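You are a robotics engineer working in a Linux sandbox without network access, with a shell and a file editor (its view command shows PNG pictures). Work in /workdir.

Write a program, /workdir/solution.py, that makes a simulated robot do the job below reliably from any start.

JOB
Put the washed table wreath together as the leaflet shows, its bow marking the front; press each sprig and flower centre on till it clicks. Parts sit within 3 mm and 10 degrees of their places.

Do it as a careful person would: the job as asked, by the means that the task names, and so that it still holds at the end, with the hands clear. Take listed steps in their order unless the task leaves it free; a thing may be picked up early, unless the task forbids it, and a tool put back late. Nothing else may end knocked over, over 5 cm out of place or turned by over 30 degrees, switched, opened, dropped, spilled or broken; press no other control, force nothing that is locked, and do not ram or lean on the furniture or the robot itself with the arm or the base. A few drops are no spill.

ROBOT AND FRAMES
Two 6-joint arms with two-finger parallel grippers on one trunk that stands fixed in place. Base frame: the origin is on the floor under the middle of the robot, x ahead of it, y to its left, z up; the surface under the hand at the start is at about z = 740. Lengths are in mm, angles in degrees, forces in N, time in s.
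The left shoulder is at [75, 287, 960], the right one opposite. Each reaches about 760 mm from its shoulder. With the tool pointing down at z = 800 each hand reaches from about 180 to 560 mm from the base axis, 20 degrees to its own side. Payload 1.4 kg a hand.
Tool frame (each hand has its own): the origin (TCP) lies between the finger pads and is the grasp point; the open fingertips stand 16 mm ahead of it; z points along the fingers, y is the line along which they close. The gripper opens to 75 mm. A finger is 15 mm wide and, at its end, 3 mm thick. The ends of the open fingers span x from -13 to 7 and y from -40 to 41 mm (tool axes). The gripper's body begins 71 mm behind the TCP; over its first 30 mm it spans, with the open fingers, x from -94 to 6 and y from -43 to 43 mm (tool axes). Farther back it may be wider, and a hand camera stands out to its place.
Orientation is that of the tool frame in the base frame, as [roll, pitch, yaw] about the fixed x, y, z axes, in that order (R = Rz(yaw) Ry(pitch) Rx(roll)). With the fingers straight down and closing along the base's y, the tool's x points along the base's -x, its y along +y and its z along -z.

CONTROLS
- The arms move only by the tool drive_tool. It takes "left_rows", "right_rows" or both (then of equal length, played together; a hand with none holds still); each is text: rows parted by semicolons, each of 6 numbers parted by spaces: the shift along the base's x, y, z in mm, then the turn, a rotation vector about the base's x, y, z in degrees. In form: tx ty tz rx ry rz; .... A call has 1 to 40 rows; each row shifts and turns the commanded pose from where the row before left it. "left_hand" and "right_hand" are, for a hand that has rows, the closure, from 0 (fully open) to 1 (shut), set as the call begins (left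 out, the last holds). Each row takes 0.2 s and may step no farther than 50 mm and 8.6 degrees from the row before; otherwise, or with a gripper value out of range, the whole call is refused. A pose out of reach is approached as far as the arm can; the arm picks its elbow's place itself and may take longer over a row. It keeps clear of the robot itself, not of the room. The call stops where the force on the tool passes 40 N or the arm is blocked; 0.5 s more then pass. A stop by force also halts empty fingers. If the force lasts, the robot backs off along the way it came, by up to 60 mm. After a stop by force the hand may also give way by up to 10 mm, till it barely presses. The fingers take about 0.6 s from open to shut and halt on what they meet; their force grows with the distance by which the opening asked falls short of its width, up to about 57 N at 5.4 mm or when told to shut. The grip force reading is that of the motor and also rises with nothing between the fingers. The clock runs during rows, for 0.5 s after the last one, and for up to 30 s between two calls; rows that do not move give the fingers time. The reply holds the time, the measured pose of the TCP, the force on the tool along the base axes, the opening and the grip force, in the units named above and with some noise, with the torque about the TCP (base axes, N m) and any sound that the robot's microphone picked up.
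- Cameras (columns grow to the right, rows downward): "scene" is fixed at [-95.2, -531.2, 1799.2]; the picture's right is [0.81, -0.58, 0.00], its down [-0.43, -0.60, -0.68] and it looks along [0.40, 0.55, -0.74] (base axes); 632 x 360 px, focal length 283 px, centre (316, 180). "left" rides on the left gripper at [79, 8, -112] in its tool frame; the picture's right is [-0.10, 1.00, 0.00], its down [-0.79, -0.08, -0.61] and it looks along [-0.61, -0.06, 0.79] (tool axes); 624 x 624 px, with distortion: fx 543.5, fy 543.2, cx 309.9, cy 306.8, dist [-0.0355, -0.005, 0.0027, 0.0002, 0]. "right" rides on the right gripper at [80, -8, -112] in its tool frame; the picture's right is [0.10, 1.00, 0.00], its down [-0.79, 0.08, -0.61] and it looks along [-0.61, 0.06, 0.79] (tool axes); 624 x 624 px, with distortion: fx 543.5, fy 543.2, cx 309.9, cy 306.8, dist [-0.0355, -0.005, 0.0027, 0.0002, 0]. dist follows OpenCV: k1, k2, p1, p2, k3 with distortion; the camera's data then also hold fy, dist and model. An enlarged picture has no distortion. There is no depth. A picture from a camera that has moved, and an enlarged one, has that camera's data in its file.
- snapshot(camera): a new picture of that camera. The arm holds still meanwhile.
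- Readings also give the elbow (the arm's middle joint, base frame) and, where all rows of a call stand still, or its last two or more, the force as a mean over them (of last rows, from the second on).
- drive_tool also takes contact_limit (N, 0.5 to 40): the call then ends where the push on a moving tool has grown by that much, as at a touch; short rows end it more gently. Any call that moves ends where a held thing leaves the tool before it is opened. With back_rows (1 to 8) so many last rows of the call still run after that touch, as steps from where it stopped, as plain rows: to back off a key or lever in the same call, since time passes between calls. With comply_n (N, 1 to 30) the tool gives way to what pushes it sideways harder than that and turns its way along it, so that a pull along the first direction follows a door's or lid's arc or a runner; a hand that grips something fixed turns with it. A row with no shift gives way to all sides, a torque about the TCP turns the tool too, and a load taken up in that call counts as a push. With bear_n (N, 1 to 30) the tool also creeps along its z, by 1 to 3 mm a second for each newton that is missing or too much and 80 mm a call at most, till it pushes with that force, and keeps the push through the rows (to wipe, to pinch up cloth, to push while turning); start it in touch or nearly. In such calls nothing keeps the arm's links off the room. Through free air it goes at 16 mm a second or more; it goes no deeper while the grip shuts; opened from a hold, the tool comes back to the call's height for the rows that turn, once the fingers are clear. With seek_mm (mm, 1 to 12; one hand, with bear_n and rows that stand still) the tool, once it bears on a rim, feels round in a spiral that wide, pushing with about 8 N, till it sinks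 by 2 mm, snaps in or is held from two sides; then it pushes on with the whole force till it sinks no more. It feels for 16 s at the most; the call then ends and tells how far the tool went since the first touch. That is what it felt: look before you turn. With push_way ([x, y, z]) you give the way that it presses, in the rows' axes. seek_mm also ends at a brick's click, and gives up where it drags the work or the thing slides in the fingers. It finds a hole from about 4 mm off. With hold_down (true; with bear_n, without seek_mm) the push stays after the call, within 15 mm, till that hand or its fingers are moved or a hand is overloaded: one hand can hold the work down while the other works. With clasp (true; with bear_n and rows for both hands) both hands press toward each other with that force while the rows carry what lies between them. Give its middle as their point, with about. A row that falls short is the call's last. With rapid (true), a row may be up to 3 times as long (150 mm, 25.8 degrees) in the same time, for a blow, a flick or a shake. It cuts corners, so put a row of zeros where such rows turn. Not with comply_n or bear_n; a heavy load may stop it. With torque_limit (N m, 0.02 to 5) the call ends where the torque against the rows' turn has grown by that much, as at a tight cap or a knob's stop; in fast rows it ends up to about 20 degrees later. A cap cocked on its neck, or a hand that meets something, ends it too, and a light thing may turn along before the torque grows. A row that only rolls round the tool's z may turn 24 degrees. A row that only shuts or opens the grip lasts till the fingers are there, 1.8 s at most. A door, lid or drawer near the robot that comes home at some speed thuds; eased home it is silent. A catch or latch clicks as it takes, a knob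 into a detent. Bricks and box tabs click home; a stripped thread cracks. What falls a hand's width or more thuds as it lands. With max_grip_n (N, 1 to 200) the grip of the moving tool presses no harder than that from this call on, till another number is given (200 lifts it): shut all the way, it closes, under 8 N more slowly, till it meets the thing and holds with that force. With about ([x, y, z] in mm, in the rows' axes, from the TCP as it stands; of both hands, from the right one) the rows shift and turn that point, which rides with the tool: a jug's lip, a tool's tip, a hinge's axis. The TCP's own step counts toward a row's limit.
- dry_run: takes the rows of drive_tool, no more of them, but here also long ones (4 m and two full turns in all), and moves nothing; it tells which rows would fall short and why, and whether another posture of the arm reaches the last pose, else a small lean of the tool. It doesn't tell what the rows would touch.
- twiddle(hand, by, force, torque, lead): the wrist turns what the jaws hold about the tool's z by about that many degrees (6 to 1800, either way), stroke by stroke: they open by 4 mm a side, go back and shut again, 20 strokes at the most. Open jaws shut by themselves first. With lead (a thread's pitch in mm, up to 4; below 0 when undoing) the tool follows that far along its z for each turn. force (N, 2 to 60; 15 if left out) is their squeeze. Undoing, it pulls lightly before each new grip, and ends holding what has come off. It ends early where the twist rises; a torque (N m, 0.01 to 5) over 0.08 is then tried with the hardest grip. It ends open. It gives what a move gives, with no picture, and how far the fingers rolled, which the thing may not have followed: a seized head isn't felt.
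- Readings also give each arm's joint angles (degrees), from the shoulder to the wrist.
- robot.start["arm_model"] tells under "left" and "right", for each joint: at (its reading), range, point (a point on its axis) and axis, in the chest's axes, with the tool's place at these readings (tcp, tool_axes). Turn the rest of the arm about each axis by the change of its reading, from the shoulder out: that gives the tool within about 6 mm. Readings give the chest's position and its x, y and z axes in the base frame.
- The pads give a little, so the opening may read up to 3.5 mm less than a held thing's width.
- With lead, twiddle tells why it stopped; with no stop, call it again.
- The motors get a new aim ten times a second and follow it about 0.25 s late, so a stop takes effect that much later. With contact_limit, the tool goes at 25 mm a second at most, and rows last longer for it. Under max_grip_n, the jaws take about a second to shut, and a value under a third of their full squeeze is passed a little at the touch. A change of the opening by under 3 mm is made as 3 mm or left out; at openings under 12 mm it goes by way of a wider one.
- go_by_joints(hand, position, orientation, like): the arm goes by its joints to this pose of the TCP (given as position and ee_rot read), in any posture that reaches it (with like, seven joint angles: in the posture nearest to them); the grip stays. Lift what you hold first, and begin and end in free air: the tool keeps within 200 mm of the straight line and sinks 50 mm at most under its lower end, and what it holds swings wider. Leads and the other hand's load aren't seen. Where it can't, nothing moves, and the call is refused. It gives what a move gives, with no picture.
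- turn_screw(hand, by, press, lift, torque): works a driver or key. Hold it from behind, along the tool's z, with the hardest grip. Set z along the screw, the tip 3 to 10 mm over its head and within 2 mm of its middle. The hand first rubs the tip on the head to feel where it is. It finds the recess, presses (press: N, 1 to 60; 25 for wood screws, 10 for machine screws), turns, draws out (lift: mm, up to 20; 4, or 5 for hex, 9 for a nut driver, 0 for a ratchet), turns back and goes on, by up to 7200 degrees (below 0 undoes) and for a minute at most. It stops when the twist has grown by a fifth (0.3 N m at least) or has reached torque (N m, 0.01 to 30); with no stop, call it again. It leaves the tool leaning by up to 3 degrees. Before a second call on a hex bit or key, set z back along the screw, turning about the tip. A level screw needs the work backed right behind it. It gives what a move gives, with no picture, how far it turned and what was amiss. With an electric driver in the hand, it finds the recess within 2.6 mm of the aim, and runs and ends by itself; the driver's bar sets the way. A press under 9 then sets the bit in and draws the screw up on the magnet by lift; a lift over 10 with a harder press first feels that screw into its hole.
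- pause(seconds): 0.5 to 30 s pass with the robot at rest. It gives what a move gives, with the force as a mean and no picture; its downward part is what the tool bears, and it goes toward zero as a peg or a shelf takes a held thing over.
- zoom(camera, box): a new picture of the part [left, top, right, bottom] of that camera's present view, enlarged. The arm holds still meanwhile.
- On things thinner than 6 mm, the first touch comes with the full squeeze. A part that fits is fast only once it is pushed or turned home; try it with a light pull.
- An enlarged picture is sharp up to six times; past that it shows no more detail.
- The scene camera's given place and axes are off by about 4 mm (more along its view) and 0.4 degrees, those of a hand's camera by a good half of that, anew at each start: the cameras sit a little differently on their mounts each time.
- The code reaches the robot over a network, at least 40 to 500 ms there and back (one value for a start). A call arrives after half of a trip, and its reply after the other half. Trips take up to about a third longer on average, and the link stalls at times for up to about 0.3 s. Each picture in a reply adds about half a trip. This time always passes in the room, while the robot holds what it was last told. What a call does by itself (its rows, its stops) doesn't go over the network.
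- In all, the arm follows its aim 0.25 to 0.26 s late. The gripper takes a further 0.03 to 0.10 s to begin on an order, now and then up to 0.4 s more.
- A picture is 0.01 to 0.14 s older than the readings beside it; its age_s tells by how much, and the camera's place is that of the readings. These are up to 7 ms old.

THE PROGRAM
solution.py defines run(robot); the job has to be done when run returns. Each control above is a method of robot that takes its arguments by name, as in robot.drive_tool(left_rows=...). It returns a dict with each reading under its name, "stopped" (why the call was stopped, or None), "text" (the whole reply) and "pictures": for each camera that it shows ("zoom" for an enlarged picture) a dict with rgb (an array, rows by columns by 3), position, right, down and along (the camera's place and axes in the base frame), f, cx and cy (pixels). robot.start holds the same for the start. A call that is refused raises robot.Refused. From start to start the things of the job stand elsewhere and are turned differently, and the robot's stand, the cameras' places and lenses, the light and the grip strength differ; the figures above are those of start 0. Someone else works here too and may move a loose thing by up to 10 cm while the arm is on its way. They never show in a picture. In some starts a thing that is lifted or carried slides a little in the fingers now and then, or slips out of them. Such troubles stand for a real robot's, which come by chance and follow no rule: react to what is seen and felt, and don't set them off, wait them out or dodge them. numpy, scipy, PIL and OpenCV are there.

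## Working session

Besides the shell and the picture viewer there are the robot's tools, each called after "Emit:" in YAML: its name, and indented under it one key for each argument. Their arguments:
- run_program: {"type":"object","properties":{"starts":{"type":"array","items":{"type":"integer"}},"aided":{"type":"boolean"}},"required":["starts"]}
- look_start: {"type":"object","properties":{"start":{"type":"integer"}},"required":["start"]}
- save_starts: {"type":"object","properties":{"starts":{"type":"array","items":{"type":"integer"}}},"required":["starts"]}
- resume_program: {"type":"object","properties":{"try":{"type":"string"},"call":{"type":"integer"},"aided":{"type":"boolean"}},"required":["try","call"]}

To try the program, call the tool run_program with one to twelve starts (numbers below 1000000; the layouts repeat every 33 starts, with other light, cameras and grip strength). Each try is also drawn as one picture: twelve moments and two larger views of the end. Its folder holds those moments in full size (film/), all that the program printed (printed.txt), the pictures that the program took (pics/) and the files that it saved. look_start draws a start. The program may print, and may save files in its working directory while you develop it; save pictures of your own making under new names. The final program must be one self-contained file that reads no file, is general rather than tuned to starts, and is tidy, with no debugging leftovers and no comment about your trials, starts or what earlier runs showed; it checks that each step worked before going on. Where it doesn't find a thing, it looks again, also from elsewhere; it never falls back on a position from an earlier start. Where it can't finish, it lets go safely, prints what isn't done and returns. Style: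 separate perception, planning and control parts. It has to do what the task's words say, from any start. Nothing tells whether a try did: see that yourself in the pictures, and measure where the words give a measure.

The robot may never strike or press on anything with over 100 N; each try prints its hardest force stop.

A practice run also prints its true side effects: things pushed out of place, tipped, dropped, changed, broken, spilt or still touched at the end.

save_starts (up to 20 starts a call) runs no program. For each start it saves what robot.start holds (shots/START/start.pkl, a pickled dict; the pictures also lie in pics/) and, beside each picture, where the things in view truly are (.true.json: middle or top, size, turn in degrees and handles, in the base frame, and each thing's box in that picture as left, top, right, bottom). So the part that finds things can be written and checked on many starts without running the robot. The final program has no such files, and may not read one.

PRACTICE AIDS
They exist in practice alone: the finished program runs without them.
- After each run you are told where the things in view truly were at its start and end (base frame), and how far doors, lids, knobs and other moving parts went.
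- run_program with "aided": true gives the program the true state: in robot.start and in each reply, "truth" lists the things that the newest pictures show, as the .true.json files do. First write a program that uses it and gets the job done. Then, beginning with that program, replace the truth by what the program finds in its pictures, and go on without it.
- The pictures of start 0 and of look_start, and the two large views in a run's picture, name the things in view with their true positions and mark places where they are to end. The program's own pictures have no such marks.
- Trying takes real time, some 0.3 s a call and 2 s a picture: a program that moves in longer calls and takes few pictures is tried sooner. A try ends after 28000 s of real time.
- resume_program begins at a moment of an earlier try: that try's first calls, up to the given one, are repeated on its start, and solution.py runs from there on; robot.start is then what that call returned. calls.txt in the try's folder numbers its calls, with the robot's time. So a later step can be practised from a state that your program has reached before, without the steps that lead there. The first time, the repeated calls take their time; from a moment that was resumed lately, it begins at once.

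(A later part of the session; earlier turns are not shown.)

```bash
cd /workdir && cat src/55_holds.py
```

```text
# ======================================================================================
# PLANNING: how to hold a part, hand it over, and bring it to its seat
# ======================================================================================

SPINS = np.arange(0.0, 360.0, 15.0)
RISE = 62.0
HOVER = 50.0
BACK_OFF = 60.0


@dataclass(frozen=True)
class Hold:
    """The part's axis, at this height, passes through a point (x, z) between the pads. At pitch 0 the
    fingers come from the part's top, at 90 from its side; leaning by 90 they close on its two ends."""
    width: float
    height: float
    pitch: float
    point: tuple
    cost: float = 0.0
    lean: float = 0.0

    def tools(self, spins):
        """The tool in the part's frame, turned about the part's axis by these angles."""
        rotation = tool_down(spins, self.pitch, self.lean)
        return pose(self.height * Z - rotation @ [self.point[0], 0, self.point[1]], rotation)


class ActualHold:
    """The hold that an arm really has on its part."""

    def __init__(self, arm):
        self.width, self.tool, self.cost = arm.hold.width, inverse(arm.in_hand), 0.0

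    def tools(self, spins):
        return pose(rotation=turn(Z, spins)) @ self.tool


def tip_hold(width, tips, pitch, cost):
    """A hold from above with the fingertips this far over the part's underside."""
    aside = np.clip(pitch / 10, -3, 3)
    return Hold(width, tips + (6.5 - abs(aside)) * abs(np.sin(np.radians(pitch))), pitch, (aside, 16.0), cost + (pitch / 25)**2)


HOLDS = {
    "candle": [Hold(50, 64, pitch, (0, 6), (pitch / 30)**2) for pitch in (0, 15, 30, 45, -15)],
    "flower": [tip_hold(48, tips, pitch, cost) for tips, cost in ((-2, 0), (1.5, 2)) for pitch in (0, 10, 20, 30, 38, 45, -12)],
    "centre": [tip_hold(18, tips, pitch, cost) for tips, cost in ((3.5, 0), (7, 4)) for pitch in (0, 10, 20, 30, 38, 45, -12)],
    "sprig": [Hold(32, height, pitch, (0, 8), cost) for height, cost in ((22, 0), (36, 1), (49, 0)) for pitch in range(-165, 181, 15)]
    + [Hold(61, 30.5, 0, (0, 9), 4, lean) for lean in (-90, 90)],
}


@dataclass
class Grip:
    """An arm's way to take a part from where it rests, or to put it there."""
    arm: Arm
    hold: Hold
    spin: float
    opening: float
    cost: float


def strain(arm, joints):
    """How awkward a posture is."""
    return np.maximum(0, 20 - arm.margin(joints))**2 / 60 + (joints[..., 5] / 75)**2 + ((joints[..., 4] - 90) / 35)**2


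def find_grips(arm, frame, holds, world, rise, without=None, slacks=(15, 9)):
    """For each hold, the best way to have the fingers on a part in this frame, coming straight down."""
    tools = frame @ np.concatenate([hold.tools(SPINS) for hold in holds])
    index = np.flatnonzero(tools[:, 2, 2] < -0.35)
    joints = arm.solve(shifted(tools[index, None], np.array([0, 10, 25, rise])[:, None] * Z))
    reachable = arm.margin(joints).min(1, initial=99) > 3
    index, joints = index[reachable], joints[reachable]
    best = {}
    for width in {hold.width for hold in holds}:
        chosen = np.array([holds[i // len(SPINS)].width == width for i in index], bool)
        postures = joints[chosen].reshape(-1, 6)

        def gaps(opening):
            balls = arm.balls(postures, opening)
            groups = (world.floors(), world.fixtures(), world.part_solids(without), STAND + world.room)
            return np.array([clearance(*balls, solids, 12.0) for solids in groups] + [arm.own_gap(postures)]).reshape(5, -1, 4).min(2)
        shut = gaps(width) if chosen.any() else None
        for opening in {min(width + slack, 75) for slack in slacks if chosen.any()}:
            floor, fixed, loose, room, own = np.minimum(shut, gaps(opening))
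            costs = (strain(arm, joints[chosen]).max(1) + np.maximum(0, 6 - fixed)**2 / 3 + np.maximum(0, 6 - loose)**2 / 4
                     + np.maximum(0, 12 - room)**2 / 10 + np.maximum(0, 1.2 - floor) * 6 + np.maximum(0, 14 - opening + width) / 2)
            for i, cost, fine in zip(index[chosen], costs, (floor > 0.3) & (fixed > -1) & (loose > -6) & (room > 2) & (own > 0)):
                hold = holds[i // len(SPINS)]
                if fine and (hold not in best or cost + hold.cost < best[hold].cost):
                    best[hold] = Grip(arm, hold, SPINS[i % len(SPINS)], opening, cost + hold.cost)
    return sorted(best.values(), key=lambda grip: grip.cost)


def seat_grips(arm, seat, world, holds=None):
    holds = holds or [hold for hold in HOLDS[FAMILY[seat.kind]] if abs(hold.pitch) < 50 and not hold.lean and (hold.height > 40 or hold.width != 32)]
    return find_grips(arm, seat.frame(world.ring), holds, world, seat.depth + HOVER, slacks=(9,))


@lru_cache(maxsize=None)
def meeting_gaps(hand, hold, other_hold):
    """For each spin of a second gripper on a part that this hand holds, how far the two stay apart
    while the second comes in open, and while the first lets go and leaves."""
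    def balls(hand, tools, width, back):
        centres, radii = gripper_balls(hand, round(width))
        return apply(tools, centres - back * Z), radii
    first, second, other = hold.tools(0.0), other_hold.tools(SPINS), HANDS[1 - HANDS.index(hand)]
    gaps = ball_gap(*balls(hand, first, hold.width, 0), *balls(other, second, other_hold.width, 0))
    near = gaps > 3
    for back in (0, 15, 35) if near.any() else ():
        coming = ball_gap(*balls(hand, first, hold.width, 0), *balls(other, second[near], min(other_hold.width + 18, 75), back))
        going = ball_gap(*balls(hand, first, min(hold.width + 12, 75), back), *balls(other, second[near], other_hold.width, 0))
        gaps[near] = np.min([gaps[near], coming, going], 0)
    return gaps


def meeting_cost(hand, hold, other_hold):
    if abs(hold.height - other_hold.height) < 18 and not hold.lean or other_hold.lean:
        return np.inf
    gap = meeting_gaps(hand, hold, other_hold).max()
    return 6 + max(0, 12 - gap)**2 / 8 if gap > 3.5 else np.inf


@dataclass
class Meeting:
    """Where one hand passes a part to the other."""
    giver: Arm
    taker: Arm
    hold: Hold
    spin: float
    joints: np.ndarray


def plan_meeting(giver, giver_hold, taker, hold, world):
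    """A place in the air where both arms reach the part with ease and stay clear of each other."""
    gaps = meeting_gaps(giver.hand, giver_hold, hold)
    spins = np.flatnonzero(gaps > 3.5)
    spots = np.stack(grid((320, 380, 440), (-90, -20, 50, 120), (915, 965, 1020)), 1)
    turns = tool_down(*grid(np.arange(0, 360, 20), np.arange(-15, 106, 15), np.arange(-60, 61, 20)))
    tools = pose(spots[:, None], turns[None]).reshape(-1, 4, 4)
    gives = giver.solve(tools)
    easy = giver.margin(gives) > 8
    tools, gives = tools[easy], gives[easy]
    others = (tools @ inverse(giver_hold.tools(0.0)))[:, None] @ hold.tools(SPINS[spins])
    takes = taker.solve(others)
    costs = (strain(giver, gives) + (tools[:, 2, 3] - 915) / 70)[:, None] + strain(taker, takes) + np.maximum(0, 12 - gaps[spins])**2 / 8
    solids, back = world.solids(), pose(-BACK_OFF * Z)
    for i, k in zip(*np.unravel_index(np.argsort(np.where(taker.margin(takes) > 8, costs, np.inf), axis=None)[:300], costs.shape)):
        give, take = np.array([gives[i], giver.solve(tools[i] @ back)]), np.array([takes[i, k], taker.solve(others[i, k] @ back)])
        if min(giver.margin(give).min(), taker.margin(take).min()) < 5:
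            continue
        links = min(ball_gap(*giver.link_balls(give[0]), *taker.balls(take[0], 50)), ball_gap(*taker.link_balls(take[0]), *giver.balls(give[0], 50)))
        if links > 15 and min(gaps_at(giver, give, solids, 50, limit=30).min(), gaps_at(taker, take, solids, 50, limit=30).min()) > 22:
            return Meeting(giver, taker, hold, SPINS[spins[k]], gives[i])
    return None


@dataclass
class Errand:
    """A part's way: one hand picks it, it may change hands, and it ends on a seat or on a spare spot of the table."""
    part: Part
    pick: Grip
    meetings: list
    put: Grip
    seat: Seat = None
    spot: np.ndarray = None


def chains(pick, put):
    """Ways from a pick to a put, as (cost, the holds taken in changing hands)."""
    if pick.arm is put.arm and pick.hold == put.hold:
        return [(pick.cost + put.cost, [])]
    if pick.hold not in HOLDS["sprig"]:
        return []
    hand = pick.arm.hand
    if pick.arm is not put.arm:
        return [(pick.cost + put.cost + meeting_cost(hand, pick.hold, put.hold), [put.hold])]
    other = HANDS[1 - HANDS.index(hand)]
    return [(pick.cost + put.cost + meeting_cost(hand, pick.hold, hold) + meeting_cost(other, hold, put.hold) + 4, [hold, put.hold])
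            for hold in HOLDS["sprig"] if hold.height == 22 and abs(hold.pitch) >= 90 and hold.pitch % 30 == 0]


def best_of_each_height(grips, count):
    return [grip for height in {grip.hold.height for grip in grips} for grip in [g for g in grips if g.hold.height == height][:count]]


def plan_errand(parts, seats, arms, world, shunned=()):
    """The easiest way to bring one of the parts to one of the seats; shunned holds (part, hand, hold) cost more."""
    puts = {seat: [grip for arm in arms for grip in best_of_each_height(seat_grips(arm, seat, world), 3 if seat.kind in ("berry", "leaf") else 5)] for seat in seats}
    picks, options = {}, []
    for part in parts:
        picks[part] = []
        for arm in arms:
            grips = find_grips(arm, part.frame, HOLDS[part.family], world, RISE, part)
            for grip in grips:
                grip.cost += 8 * shunned.count((part, arm.hand, grip.hold)) + sum(entry[0] is part for entry in shunned)
            picks[part] += best_of_each_height(sorted(grips, key=lambda grip: grip.cost), 6)
        options += [(cost, part, pick, holds, put, seat) for seat in seats if seat.kind == part.kind
                    for pick in picks[part] for put in puts[seat] for cost, holds in chains(pick, put) if cost < np.inf]
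    options.sort(key=lambda option: option[0])
    staged = None
    if not options or options[0][0] > 30:
        staged = plan_staging(parts, picks, puts, arms, world)
    for cost, part, pick, holds, put, seat in options[:25]:
        if staged and staged[0] < cost:
            break
        meetings, giver, giver_hold = [], pick.arm, pick.hold
        for hold in holds:
            taker = arms[1 - arms.index(giver)]
            meetings.append(plan_meeting(giver, giver_hold, taker, hold, world))
            giver, giver_hold = taker, hold
        if all(meetings):
            return Errand(part, pick, meetings, put, seat)
    staged = staged or plan_staging(parts, picks, puts, arms, world)
    if not staged:
        raise NoWay(f"no way found to bring a {parts[0].kind} part to its place")
    return staged[1]


def spare_spots(world, arms, count):
    """Bare places on the table, away from everything, the nearest to both arms first."""
    spots = world.bare
    crowd = cKDTree(spots).query_ball_point(spots, 32.0, return_length=True) if len(spots) else np.zeros(0)
    spots = spots[(crowd >= 30) & (clearance(spots[:, None] + 5 * Z, 0.0, world.fixtures() + world.part_solids(), 40.0) > 34)]
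    chosen = []
    for spot in spots[np.argsort(np.max([norm((spots - arm.kinematics.base)[:, :2]) for arm in arms], 0))]:
        if len(chosen) < count and all(norm(spot - other) > 45 for other in chosen):
            chosen.append(spot)
    return chosen


def plan_staging(parts, picks, puts, arms, world):
    """The best way to set one of the parts down where it is easier to take, with its cost; None if there is none."""
    best = None
    for part in sorted((p for p in parts if picks[p]), key=lambda p: min(grip.cost for grip in picks[p]))[:2]:
        tilt, height = RESTS[part.family][-1 if part.family in ("sprig", "flower") else 0]
        ends = [put for seat, grips in puts.items() if seat.kind == part.kind for put in grips]
        for spot in spare_spots(world, arms, 7):
            for yaw in range(0, 360, 45) if tilt else [0]:
                frame = resting_frames(part.family, np.r_[spot + height * Z, yaw, tilt])
                downs = [(pick, down) for arm in arms if any(pick.arm is arm for pick in picks[part])
                         for down in find_grips(arm, frame, [pick.hold for pick in picks[part] if pick.arm is arm], world, RISE, part, (12,))
                         for pick in picks[part] if pick.arm is arm and pick.hold == down.hold]
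                if not downs:
                    continue
                pick, down = min(downs, key=lambda pair: pair[0].cost + pair[1].cost)
                if best and pick.cost + down.cost + 10 > best[0]:
                    continue
                again = [grip for arm in arms for grip in best_of_each_height(find_grips(arm, frame, HOLDS[part.family], world, RISE, part, (15,)), 3)]
                onward = min((cost for grip in again for put in ends for cost, _ in chains(grip, put)), default=np.inf)
                if onward < np.inf and (not best or pick.cost + down.cost + onward + 10 < best[0]):
                    best = (pick.cost + down.cost + onward + 10, Errand(part, pick, [], down, spot=frame))
    return best


def plan_setting_down(arm, world, arms):
    """A spare spot for what the arm holds, as the part's frame there and the arm's grip."""
    family, options = arm.held.family, []
    for spot in spare_spots(world, arms, 10):
        for tilt, height in RESTS[family][-1:] if family == "flower" else RESTS[family]:
            for yaw in range(0, 360, 30) if tilt else [0]:
                frame = resting_frames(family, np.r_[spot + height * Z, yaw, tilt])
                options += [(grip.cost + 6 * (family == "sprig" and not tilt), frame, grip)
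                            for grip in find_grips(arm, frame, [ActualHold(arm)], world, RISE, slacks=(12,))]
        if options and min(option[0] for option in options) < 5:
            break
    if not options:
        raise NoWay(f"no spare spot found for a {arm.held.kind} part")
    return min(options, key=lambda option: option[0])[1:]


class Search:
    """Where the seat may be, around the place aimed at, given the spots at which the part didn't go on."""

    def __init__(self, spread, capture):
        self.spots = np.stack(grid(*[np.arange(-7, 7.1, 0.5)] * 2, [0]), 1)
        self.chance = (1 + (norm(self.spots) / spread)**2 / 4)**-3
        self.capture = capture

    def caught(self, spots):
        return 0.92 / (1 + np.exp(np.minimum((norm(self.spots - spots[..., None, :]) - self.capture) / 0.25, 50)))

    def best(self):
        return self.spots[(self.caught(self.spots) @ self.chance).argmax()]

    def missed(self, spot):
        self.chance = self.chance * (1 - self.caught(spot * [1, 1, 0]))
```

```bash
cd /workdir && cat src/70_control.py dev.py
```

```text
# ======================================================================================
# CONTROL: all calls to the robot
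# ======================================================================================

class Servo:
    """The command that one arm has been given. Each joint trails it by its friction, so it is led by that much."""

    DRAG = np.array([0.4, 0.7, 0.45, 0.25, 0.35, 0.35])
    PLAY = np.array([0.15, 0, 0, 0, 0, 0])

    def __init__(self, arm):
        self.arm = arm
        self.restart()

    def restart(self):
        self.goal, self.lead, self.trim = self.arm.joints.copy(), np.zeros(6), np.zeros(6)
        self.aim = self.arm.kinematics.forward(self.goal + self.arm.play)

    def resume(self, aims):
        """After a touch, the command lies on the rows' line, as far along as the tool got."""
        way = np.concatenate([between(first, second, 12) for first, second in zip(aims, aims[1:])])
        self.goal = self.arm.joints.copy()
        self.aim = way[norm(way[:, :3, 3] - self.arm.kinematics.forward(self.goal)[:3, 3]).argmin()]

    def row(self, joints):
        self.lead = np.clip(self.lead + 3 * (joints - self.goal), -self.DRAG, self.DRAG)
        self.arm.play = np.clip(self.arm.play + joints - self.goal, -self.PLAY, self.PLAY)
        self.goal = joints
        wanted = self.arm.kinematics.forward(joints + self.lead + self.trim)
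        step = np.round(np.r_[wanted[:3, 3] - self.aim[:3, 3], to_rotvec(wanted[:3, :3] @ self.aim[:3, :3].T)], 1)
        self.aim = pose(self.aim[:3, 3] + step[:3], from_rotvec(step[3:]) @ self.aim[:3, :3])
        return " ".join(f"{value:.1f}" for value in step), self.aim

    def learn(self, gain):
        """Take up a share of what the arm has come to rest off its goal."""
        self.trim = self.trim + gain * (self.goal - self.arm.joints)


class Driver:
    def __init__(self, robot, arms, world):
        self.robot, self.arms, self.world = robot, arms, world
        self.servos = {arm: Servo(arm) for arm in arms}
        self.lens = {arm: View(robot.start["pictures"][arm.hand]) for arm in arms}
        self.heard = ""

    def other(self, arm):
        return self.arms[1 - self.arms.index(arm)]

    def obstacles(self, arm, without=None):
        return self.world.solids(without) + self.other(arm).solids()

    def drive(self, arm, rows, opening=None, **options):
        if opening is not None:
            options[arm.hand + "_hand"] = float(np.clip(1 - opening / 75, 0, 1))
        reply = self.robot.drive_tool(**{arm.hand + "_rows": ";".join(rows)}, **options)
        self.heard += str(reply.get("heard", ""))
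        for each in self.arms:
            each.take_in(reply)
        return reply

    def follow(self, arm, path, opening=None, **options):
        """Drive through the postures, one for each row. Tells whether the arm got through."""
        servo, through = self.servos[arm], True
        for first in range(0, len(path), 40):
            before = servo.aim
            rows, aims = zip(*[servo.row(joints) for joints in path[first:first + 40]])
            reply = self.drive(arm, rows, opening, **options)
            if reply["stopped"] or "out of reach" in reply["text"]:
                servo.resume((before,) + aims) if "on the row's line" in reply["text"] else servo.restart()
                through = False
                break
        for each in self.arms:
            if each.held and each.width < each.hold.width - 8:
                raise Dropped(each.release())
        return through

    def glide(self, arm, stations, pace=1.0):
        """Postures for a smooth run through the stations, starting and ending slowly."""
        fine = [self.servos[arm].goal[None]]
        for station in stations:
            fine.append(joint_line(fine[-1][-1], station, 1.0))
        fine = np.vstack(fine)
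        tools = arm.tool_at(fine)
        shift = norm(np.diff(tools[:, :3, 3], axis=0))
        swing = norm(to_rotvec(tools[1:, :3, :3] @ np.swapaxes(tools[:-1, :3, :3], 1, 2)))
        effort = np.r_[0, np.cumsum(np.max([shift / 34, swing / 6.2, np.abs(np.diff(fine, axis=0)).max(1) / 6.5], 0) / pace)]
        steps = np.ones(int(np.ceil(effort[-1])) + 3)
        steps[:2], steps[-2:] = steps[:2] * (0.35, 0.7), steps[-2:] * (0.6, 0.25)
        marks = np.cumsum(steps) / steps.sum() * effort[-1]
        return np.stack([np.interp(marks, effort, column) for column in fine.T], -1)

    def route(self, arm, goal):
        """A free route to the posture; the other arm makes way if it has to."""
        if gaps_at(arm, goal[None], self.other(arm).solids())[0] > TRAVEL_GAP - 1:
            route = plan_route(arm, goal, self.obstacles(arm))
            if route:
                return route
        other = self.other(arm)
        self.run_along(other, plan_route(other, other.solve(HOME[other.hand]), self.obstacles(other)))
        return plan_route(arm, goal, self.obstacles(arm))

    def run_along(self, arm, route, opening=None):
        if not route:
            raise NoWay(f"no free route for the {arm.hand} arm")
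        through = self.follow(arm, np.vstack([self.glide(arm, route, 0.75 if arm.held else 1.0), route[-1]]), opening)
        arrived = np.abs(arm.joints - route[-1]).max() < 2.5
        if through:
            self.servos[arm].learn(0.25 if arrived else 1.0)
        return through and arrived

    def go(self, arm, goal, opening=None):
        """Move through free air to a posture."""
        if not any(self.run_along(arm, self.route(arm, goal), opening) for _ in range(3)):
            raise NoWay(f"the {arm.hand} arm didn't get where it was sent")

    def go_home(self, arm):
        home = arm.solve(HOME[arm.hand])
        if travel(arm.joints, home) > 4:
            self.go(arm, home)

    def line(self, arm, tool, step=8.0, **options):
        """Move the tool straight to a pose. Tells whether it got through."""
        start = arm.tool_at(self.servos[arm].goal)
        swing = norm(to_rotvec(tool[:3, :3] @ start[:3, :3].T))
        path = arm.solve(between(start, tool, int(np.ceil(max(norm(tool[:3, 3] - start[:3, 3]) / step, swing / 3, 1)))))
        reachable = np.cumprod(arm.margin(path) > 0).sum()
        return bool(reachable) and self.follow(arm, path[:reachable], **options) and reachable == len(path)

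    def shift(self, arm, step, pace=8.0, **options):
        return self.line(arm, shifted(arm.tool_at(self.servos[arm].goal), step), pace, **options)

    def land(self, arm, ramp):
        """Back up to the start of a ramp of postures and come down it, so that no joint sticks."""
        servo = self.servos[arm]
        through = self.follow(arm, np.vstack([(servo.goal + ramp[0]) / 2, ramp[0], ramp]))
        if through:
            servo.learn(0.6)
        return through

    def grip(self, arm, opening):
        self.drive(arm, ["0 0 0 0 0 0"], opening)

    def look(self, arm, target=None, span=0.0):
        """A picture from the hand's camera; with a target, enlarged to show that many millimetres around it."""
        if target is None:
            reply = self.robot.snapshot(camera=arm.hand)
        else:
            lens = self.lens[arm]
            lens.pose = arm.tool @ arm.mount
            half = np.clip(span * lens.scale(target) / 2, 52, lens.size.min() / 2)
            middle = np.clip(lens.project(target), half, lens.size - half)
            reply = self.robot.zoom(camera=arm.hand, box=[int(value) for value in np.r_[middle - half, middle + half]])
        view = View(next(iter(reply["pictures"].values())))
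        view.arm, view.joints = arm, arm.kinematics.inverse(view.stated @ inverse(arm.stated_mount)) - arm.play
        view.pose = arm.tool_at(view.joints) @ arm.mount
        view.hidden = gripper_mask(view, arm.tool_at(view.joints), arm.width)
        return view


# ---- development hooks (not part of the final program)
import pickle, time, traceback
np.set_printoptions(precision=1, suppress=True, linewidth=200)
DEV = dict(views=[], calls=[], notes=[])
def note(*a):
    line = ' '.join(str(x) for x in a); DEV['notes'].append(line); open('notes.txt', 'a').write(line + '\n')
class Spy:
    def __init__(s, robot): s.robot = robot; s.start = robot.start; s.Refused = robot.Refused; s.n = 0; s.truth = robot.start.get('truth'); DEV['spy'] = s
    def __getattr__(s, name):
        def call(**kw):
            r = getattr(s.robot, name)(**kw); s.n += 1; s.last = r
            if r.get('truth'): s.truth = r['truth']
            ex = {k: v for k, v in r.items() if k not in ('stopped', 'text', 'time_s', 'truth', 'pictures', 'stops so far', 'head pan, tilt') and not k.startswith(('left_', 'right_', 'chest')) and 'joints allow' not in k}
            if name == 'drive_tool' and (ex or r['stopped']): note('      ! call', s.n, [f.name for f in traceback.extract_stack()[-7:-2] if f.name not in ('w', 'follow', 'drive')], str(ex or r['stopped'])[:330])
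            DEV['calls'].append((s.n, name, {k: v for k, v in r.items() if k not in ('pictures', 'truth', 'text')}))
            return r
        return call
_look = Driver.look
def look(self, arm, *a, **k):
    v = _look(self, arm, *a, **k)
    pic = dict(next(iter(self.robot.last['pictures'].values()))); pic['rgb'] = cv2.imencode('.png', np.ascontiguousarray(pic['rgb']))[1]
    who = [f.name for f in traceback.extract_stack()[:-1] if f.name not in ('w', 'pictures_from', '<listcomp>', 'look_over')][-1]
    DEV['views'].append(dict(n=self.robot.n, who=who, hand=arm.hand, pic=pic, pose=v.pose, joints=v.joints, truth=self.robot.last.get('truth'), seat=DEV.get('seat'),
        arms={x.hand: dict(tool=x.tool, joints=x.joints, width=x.width, held=x.held and x.held.kind, in_hand=x.in_hand, hold=x.hold and (x.hold.width, x.hold.height, x.hold.pitch, x.hold.point, x.hold.cost, x.hold.lean)) for x in self.arms}, ring=self.world.ring,
        loose=[(p.kind, p.frame) for p in self.world.loose], filled=[[s.filled for s in st] for st in self.world.steps]))
    return v
Driver.look = look
def hs(h): return f"h{h.height:.0f}p{h.pitch}" + (f"L{h.lean}" if h.lean else "")
def wrap(cls, name, before=None, after=None):
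    f = getattr(cls, name) if cls else globals()[name]
    def w(*a, **k):
        b = before(*a, **k) if before else None
        try: r = f(*a, **k)
        except NoWay as e:
            if not getattr(e, 'told', 0): note('   XX', DEV['spy'].n, name, type(e).__name__, e); e.told = 1
            raise
        if after: after(r, b, *a, **k)
        return r
    setattr(cls, name, w) if cls else globals().__setitem__(name, w)
def true_near(p):
    T = [t for t in (DEV['spy'].truth or []) if 'size' in t]
    if not T: return ''
    t = min(T, key=lambda t: norm(t['centre'] - p.middle)); return f"est-true {p.middle - t['centre'] - DEV.get('off', 0)} tilt {t['tilt']}"
def after_ring(r, b, job):
    T = [t for t in (DEV['spy'].truth or []) if t['name'] == 'wreath ring']
    if T: DEV['off'] = np.r_[job.world.ring[:2, 3] - T[0]['centre'][:2], 0]
    note('ring', job.world.ring[:2, 3], round(bearing(job.world.ring[:3, 0]), 1), 'off', DEV.get('off'))
wrap(Job, 'measure_ring', after=after_ring)
wrap(Job, 'survey', after=lambda r, b, job, *a: note('survey', DEV['spy'].n, dict(Counter(p.kind for p in job.world.loose)), 'trays', len(job.world.trays), 'room', len(job.world.room)))
wrap(None, 'plan_errand', after=lambda e, b, *a, **k: note('ERRAND', DEV['spy'].n, e.part.kind, e.part.middle, 'up' if e.part.upright else 'ly', e.pick.arm.hand[0], hs(e.pick.hold), f"c{e.pick.cost:.0f} o{e.pick.opening}", [hs(m.hold) for m in e.meetings], e.put.arm.hand[0], f"c{e.put.cost:.0f}", 'STAGE' if e.seat is None else ''))
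wrap(Job, 'close_look', before=lambda job, e: e.part.middle, after=lambda r, b, job, e: note('   look', r, e.part.middle - b, true_near(e.part)))
wrap(Job, 'pick_up', after=lambda r, b, job, e: note('   pick', DEV['spy'].n, r, 'w', e.pick.arm.width, r and (e.pick.arm.in_hand[:3, 3] - inverse(e.pick.hold.tools(0.))[:3, 3])))
wrap(Job, 'hand_over', after=lambda r, b, job, m: note('   handed', DEV['spy'].n, 'w', m.taker.width, m.taker.in_hand[:3, 3] - inverse(m.hold.tools(0.))[:3, 3]))
wrap(Job, 'check_in_hand', before=lambda job, arm, v: (arm.in_hand, true_near(arm.held)), after=lambda r, b, job, arm, v: note('   inhand', DEV['spy'].n, round(r, 2), b[1], '->', true_near(arm.held), arm.in_hand[:3, 3] - b[0][:3, 3], round(angle_between(arm.in_hand[:3, 2], b[0][:3, 2]), 1)))
def before_aim(job, arm, seat): DEV['seat'] = [(i, st.index(seat)) for i, st in enumerate(job.world.steps) if seat in st][0]
wrap(Job, 'take_aim', before=before_aim)
wrap(Job, 'align', before=lambda job, arm, seat, v: (arm.in_hand, true_near(arm.held), seat.frame(job.world.ring)[:3, 3]), after=lambda r, b, job, arm, seat, v: note('   align', DEV['spy'].n, len(v), *r, 'dseat', seat.frame(job.world.ring)[:2, 3] - b[2][:2]))
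def track(job, arm, seat, *a): DEV['track'] = (arm, seat.frame(job.world.ring)[:3, 3], [])
_follow = Driver.follow
def follow(self, arm, *a, **k):
    r = _follow(self, arm, *a, **k); t = DEV.get('track')
    if t and t[0] is arm and arm.held: t[2].append(f"{arm.held.frame[:3, 3] - t[1]}f{arm.force[2]:.0f}".replace('  ', ' '))
    return r
Driver.follow = follow
wrap(Job, 'engage', before=track, after=lambda r, b, job, arm, seat, *a: note('   engage', DEV['spy'].n, r, *DEV.pop('track')[2][1:]))
wrap(Job, 'press', before=track, after=lambda r, b, job, arm, seat, *a: note('   press', DEV['spy'].n, r, *DEV.pop('track')[2]))
wrap(Job, 'run_errand')
wrap(Job, 'set_down', after=lambda r, b, job, arm, f, g: note('   set_down', DEV['spy'].n, f[:3, 3], f[:3, 2]))
wrap(Job, 'search_near', after=lambda r, b, job, spot: note('search', DEV['spy'].n, spot, dict(Counter(p.kind for p in job.world.loose)), 'missing', dict(job.world.wanted() - Counter(p.kind for p in job.world.loose))))
_init = Job.__init__
def init(self, robot): _init(self, robot); DEV['job'] = self
Job.__init__ = init
_run = run
def run(robot):
    t, w0 = time.process_time(), time.time()
    try: _run(Spy(robot))
    except Exception: note(traceback.format_exc()); print('EXC', traceback.format_exc()[-120:])
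    finally:
        job = DEV.pop('job'); st = dict(robot.start); spy = DEV.pop('spy'); DEV.pop('track', 0)
        DEV.update(start=st, cal={a.hand: a.errors for a in job.arms}, white={a.hand: a.white for a in job.arms}, ring=job.world.ring)
        pickle.dump(DEV, open('log.pkl', 'wb')); print('cpu', round(time.process_time() - t), 'wall', round(time.time() - w0), 'views', len(DEV['views']), 'calls', spy.n, [sum(s.filled for s in st) for st in job.world.steps])
```

```bash
cd /workdir && cat src/80_job.py
```

```text
# ======================================================================================
# THE JOB
# ======================================================================================

class Job:
    def __init__(self, robot):
        self.arms = [Arm(robot.start, hand) for hand in HANDS]
        self.world = World()
        self.driver = Driver(robot, self.arms, self.world)
        self.shunned = []

    # ---- getting to know the table

    def find_ring(self):
        """Look round with both hands till the ring shows, and fit its pegs."""
        for aim in ([440, 50, RING_TOP], [440, 200, RING_TOP], [440, -120, RING_TOP], [580, 50, RING_TOP], [320, 50, RING_TOP]):
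            for arm in self.arms:
                target = np.array(aim, float)
                for _ in range(2):
                    joints, cameras = viewpoints(arm, target, (340, 400), self.driver.obstacles(arm), rows=(-110,), gap=40)
                    if not len(joints):
                        break
                    self.driver.go(arm, joints[np.argmin(travel(joints, arm.solve(HOME[arm.hand])) - elevation(cameras, target))])
                    view = self.driver.look(arm)
                    middle, score = spot_ring(view, view.hidden)
                    fit = fit_ring(view, pose(middle), 30, np.arange(0, 90, 3)) if score > 0.4 else None
                    if fit:
                        self.driver.go_home(arm)
                        return pose(apply(fit[0], RING_TOP * Z) * [1, 1, 0], turn(Z, bearing(fit[0][:3, 0])))
                    if score < 0.3:
                        break
                    target = middle + RING_TOP * Z
                self.driver.go_home(arm)
        raise NoWay("the ring wasn't found")

    def pictures_from(self, arm, postures):
        """A picture from each of the postures that the arm can get to."""
        for joints in postures:
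            if plan_route(arm, joints, self.world.solids()):
                self.driver.go(arm, joints)
                yield self.driver.look(arm)

    def measure_ring(self):
        """See the ring from many sides: that gives its place, its bow, and what is off in each arm."""
        ring, sightings, votes = self.find_ring(), [], np.zeros(4)
        self.world.ring, self.world.room = ring, room_solids(ring, False)
        for arm in self.arms:
            whites = []
            for view in self.pictures_from(arm, in_short_order(arm.joints, varied_views(arm, ring, self.driver.obstacles(arm), 7))):
                fit = fit_ring(view, ring) or fit_ring(view, ring, 100, np.arange(-12, 13, 3))
                if fit:
                    sightings.append((arm, view.joints, inverse(view.pose) @ fit[0]))
                    votes += bow_votes(view, fit[0])
                    whites.append(plate_colour(view, fit[0]))
                    ring, misfits = calibrate(self.arms, sightings, ring)
            arm.white = np.median(whites, 0)
            self.driver.go_home(arm)
        self.world.ring = ring @ pose(rotation=turn(Z, 90 * votes.argmax()))
        self.ring_views = []

    def look_over(self, arm, area, most):
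        cells = level_cells(area, 25.0, 755.0).reshape(-1, 3)
        self.driver.go_home(self.driver.other(arm))
        return list(self.pictures_from(arm, covering_views(arm, cells, self.driver.obstacles(arm), most)))

    def survey(self):
        """Look over the table on both sides of the ring: the trays, the parts, and what else stands there."""
        world, (x, y) = self.world, self.world.ring[:2, 3]
        sides = ((y + 130, y + 580), (y - 580, y - 130))
        views = [self.look_over(arm, ((x - 190, x + 290), (low + 15, high - 30)), 8) for arm, (low, high) in zip(self.arms, sides)]
        trays = [find_tray(Evidence(own), ((x - 200, x + 400), side)) for own, side in zip(views, sides)]
        world.trays = [tray for tray in trays if tray is not None]
        evidence, area = Evidence(views[0] + views[1]), ((x - 200, x + 400), (y - 580, y + 580))
        world.loose = find_parts(evidence.without_ring(world), world.wanted(), area, world)
        world.tray_pegs = [apply(tray, [a, b, 756.0]) for tray in trays[:1] if tray is not None for a in (-108, -36, 36, 108) for b in (-43, 43)]
        world.tray_pegs += [np.r_[part.middle[:2], 760] for part in world.loose if part.family == "flower" and part.middle[2] > RIM_TOP]
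        world.bare, clutter = find_clutter(evidence, area, world)
        world.room, world.surveyed = room_solids(world.ring, True) + clutter, True

    def search_near(self, spot):
        """Find the parts round a spot anew."""
        world, area = self.world, ((spot[0] - 150, spot[0] + 150), (spot[1] - 150, spot[1] + 150))
        arm = min(self.arms, key=lambda each: norm(each.kinematics.base - spot))
        evidence = Evidence(self.look_over(arm, area, 4))
        world.loose = [part for part in world.loose if np.abs(part.middle - spot)[:2].max() > 140]
        wanted = world.wanted() - Counter(part.kind for part in world.loose)
        world.loose += find_parts(evidence.without_ring(world).without(world.loose), wanted, area, world)

    # ---- handling one part

    def close_look(self, errand):
        """Look at the part from above and from just over it; tells whether it still lies as was planned for."""
        arm, part, driver = errand.pick.arm, errand.part, self.driver
        over = arm.solve(shifted(part.frame @ errand.pick.hold.tools(errand.pick.spin), RISE * Z))
        joints, cameras = viewpoints(arm, part.middle, (200, 260), self.world.solids(), rows=(-120,))
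        views = []
        if len(joints):
            driver.go(arm, joints[np.argmin(travel(joints, over) / 2 - elevation(cameras, part.middle))], 75)
            views.append(driver.look(arm))
        driver.go(arm, over, 75)
        views.append(driver.look(arm))
        seen, worth = refit(Evidence(views), part, self.world.loose, self.world.floor(part.middle), 6.0)
        if worth < 0.5:
            raise Moved(part)
        same = norm(seen.middle - part.middle) < 8 and angle_between(seen.axis, part.axis) < 20
        part.frame = seen.frame
        return same

    def pick_up(self, errand):
        arm, part, driver = errand.pick.arm, errand.part, self.driver
        grips = find_grips(arm, part.frame, [errand.pick.hold], self.world, RISE, part)
        if not grips:
            return False
        grip = grips[0]
        tool = part.frame @ grip.hold.tools(grip.spin)
        if np.abs(arm.solve(shifted(tool, RISE * Z)) - arm.joints).max() > 12:
            driver.go(arm, arm.solve(shifted(tool, RISE * Z)))
        driver.line(arm, shifted(tool, (RISE - 8) * Z), opening=grip.opening)
        if driver.line(arm, shifted(tool, 8 * Z), 6.0, contact_limit=15) and driver.land(arm, run_up(arm, tool, tool[:3, 3], 8.0)(8, 0, 6)):
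            driver.grip(arm, 0)
            if abs(arm.width + 1.7 - grip.hold.width) < 4.5:
                self.world.loose.remove(part)
                arm.grasp(part, grip.hold)
            else:
                driver.grip(arm, grip.opening)
        driver.shift(arm, RISE * Z)
        if not arm.held:
            self.shunned.append((part, arm.hand, grip.hold))
        return bool(arm.held)

    def hand_over(self, meeting):
        giver, taker, hold, driver = meeting.giver, meeting.taker, meeting.hold, self.driver
        back, part = pose(-BACK_OFF * Z), giver.held
        driver.go(giver, meeting.joints)
        driver.go(taker, taker.solve(part.frame @ hold.tools(meeting.spin) @ back), 75)
        self.check_in_hand(giver, [driver.look(arm) for arm in self.arms])
        tool = part.frame @ hold.tools(meeting.spin)
        driver.line(taker, tool @ back, opening=hold.width + 18)
        if driver.line(taker, tool, 6.0, contact_limit=15):
            driver.grip(taker, 0)
            if abs(taker.width + 1.7 - hold.width) < 4.5:
                taker.grasp(giver.release(), hold)
        leaver = taker if giver.held else giver
        driver.grip(leaver, (giver.hold if taker.held else hold).width + 16)
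        driver.line(leaver, leaver.tool @ back)
        if giver.held:
            raise NoWay("a part couldn't be passed to the other hand")

    def check_in_hand(self, arm, views):
        in_hand, worth = locate_held(views, arm, self.world)
        if worth > 0.3:
            arm.place_in_hand(in_hand)
        return worth

    def set_down(self, arm, frame, grip):
        driver, tool = self.driver, frame @ grip.hold.tools(grip.spin)
        driver.go(arm, arm.solve(shifted(tool, RISE * Z)))
        driver.line(arm, shifted(tool, -1.5 * Z), 5.0, contact_limit=12)
        self.let_go(arm, grip.opening, RISE).frame = frame

    def let_go(self, arm, opening, rise):
        part = arm.release()
        self.world.loose.append(part)
        self.driver.grip(arm, opening)
        self.driver.shift(arm, rise * Z)
        return part

    def put_grip(self, arm, seat):
        grips = seat_grips(arm, seat, self.world, [ActualHold(arm)])
        if not grips:
            raise NoWay(f"the {arm.held.kind} part can't be fitted as it is held")
        return grips[0]

    def take_aim(self, arm, seat):
        """Hold the part over its seat and measure both; gives the grip and the tool's pose with the part home."""
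        driver, helper, world = self.driver, self.driver.other(arm), self.world
        grip = self.put_grip(arm, seat)
        tool = seat.frame(world.ring) @ grip.hold.tools(grip.spin)
        driver.go(arm, arm.solve(shifted(tool, (seat.depth + HOVER) * Z)))
        views = [driver.look(arm)]
        target, blinds = apply(seat.frame(world.ring), seat.depth * Z), [solid for part in world.fitted for solid in part.solids()]
        for joints in side_views(helper, arm, target, driver.obstacles(helper) + arm.solids(arm.solve(tool)), blinds, 2):
            if plan_route(helper, joints, driver.obstacles(helper)):
                driver.go(helper, joints, 75)
                views.append(driver.look(helper, (target + arm.held.frame[:3, 3]) / 2, 200))
        self.align(arm, seat, views)
        return grip, seat.frame(world.ring) @ ActualHold(arm).tools(grip.spin)

    def align(self, arm, seat, views):
        ring, share = locate_ring(views, self.world, arm)
        if share > 0.4:
            target = apply(ring, seat.spot + seat.depth * Z)
            level = pose(rotation=turn(Z, bearing(ring[:3, 0])))
            self.world.ring = shifted(level, (target - apply(level, seat.spot)) * [1, 1, 0])
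        return round(share, 2), round(self.check_in_hand(arm, views), 2)

    def engage(self, arm, seat, tool):
        """Lower the part onto its seat, trying spots round the aim till it slides on."""
        driver, search, inset = self.driver, Search(1.3, 1.5), 5.0
        entered = shifted(tool, (seat.depth - inset) * Z)
        mouth = apply(entered, arm.in_hand[:3, 3])
        driver.line(arm, shifted(entered, 14 * Z))
        for _ in range(14):
            offset = search.best()
            ramp = run_up(arm, shifted(entered, offset), mouth + offset, 14.0)
            for _ in range(3):
                driver.land(arm, ramp(14, inset + 2, 6))
                landed = arm.held.frame[:3, 3] - mouth
                if norm((landed - offset)[:2]) < 0.9:
                    break
            driver.follow(arm, ramp(inset + 2, 0, 5)[1:])
            if arm.held.frame[2, 3] - mouth[2] < inset / 2:
                return True
            search.missed(landed)
        driver.shift(arm, (inset + HOVER) * Z)
        return False

    def press(self, arm, seat):
        """Push the part down its seat, harder and harder till it clicks if it is one that does."""
        driver, bottom = self.driver, seat.frame(self.world.ring)[2, 3]
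        driver.heard, pushed = "", 0.0
        driver.shift(arm, -(seat.depth - 5) * Z, 2.5)
        for beyond in (3, 8, 15, 24):
            if "snap" in driver.heard:
                break
            driver.shift(arm, (pushed - beyond) * Z, 2.5)
            pushed = beyond
            if not seat.clicks and arm.held.frame[2, 3] < bottom + 2:
                break
        home = "snap" in driver.heard if seat.clicks else arm.held.frame[2, 3] < bottom + 3
        driver.shift(arm, pushed * Z, 4.0)
        return home

    def fit_on(self, arm, seat):
        for _ in range(3):
            grip, tool = self.take_aim(arm, seat)
            if self.engage(arm, seat, tool):
                if self.press(arm, seat):
                    self.world.loose.remove(self.let_go(arm, grip.opening, seat.depth + HOVER))
                    seat.filled = True
                    return
                self.driver.shift(arm, (seat.depth + HOVER) * Z)
        raise NoWay(f"a {seat.kind} part didn't go on")

    def run_errand(self, seats):
        parts = [part for part in self.world.loose if any(seat.kind == part.kind for seat in seats)]
        if not parts:
            return self.survey()
        errand = plan_errand(parts, seats, self.arms, self.world, self.shunned)
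        if not self.close_look(errand) or not self.pick_up(errand):
            return
        for meeting in errand.meetings:
            self.hand_over(meeting)
        arm = errand.put.arm
        if errand.seat:
            self.fit_on(arm, errand.seat)
        else:
            grips = find_grips(arm, errand.spot, [ActualHold(arm)], self.world, RISE, slacks=(12,))
            self.set_down(arm, *((errand.spot, grips[0]) if grips else plan_setting_down(arm, self.world, self.arms)))

    def work(self):
        for arm in self.arms:
            self.driver.go_home(arm)
        self.measure_ring()
        self.survey()
        for step in self.world.steps:
            for _ in range(len(step) + 6):
                seats = [seat for seat in step if not seat.filled]
                try:
                    if seats:
                        self.run_errand(seats)
                except (Moved, Dropped) as trouble:
                    self.search_near(trouble.part.middle)
                except NoWay:
                    for arm in self.arms:
                        if arm.held:
                            self.set_down(arm, *plan_setting_down(arm, self.world, self.arms))
        for arm in self.arms:
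            self.driver.go_home(arm)


def run(robot):
    Job(robot).work()
```

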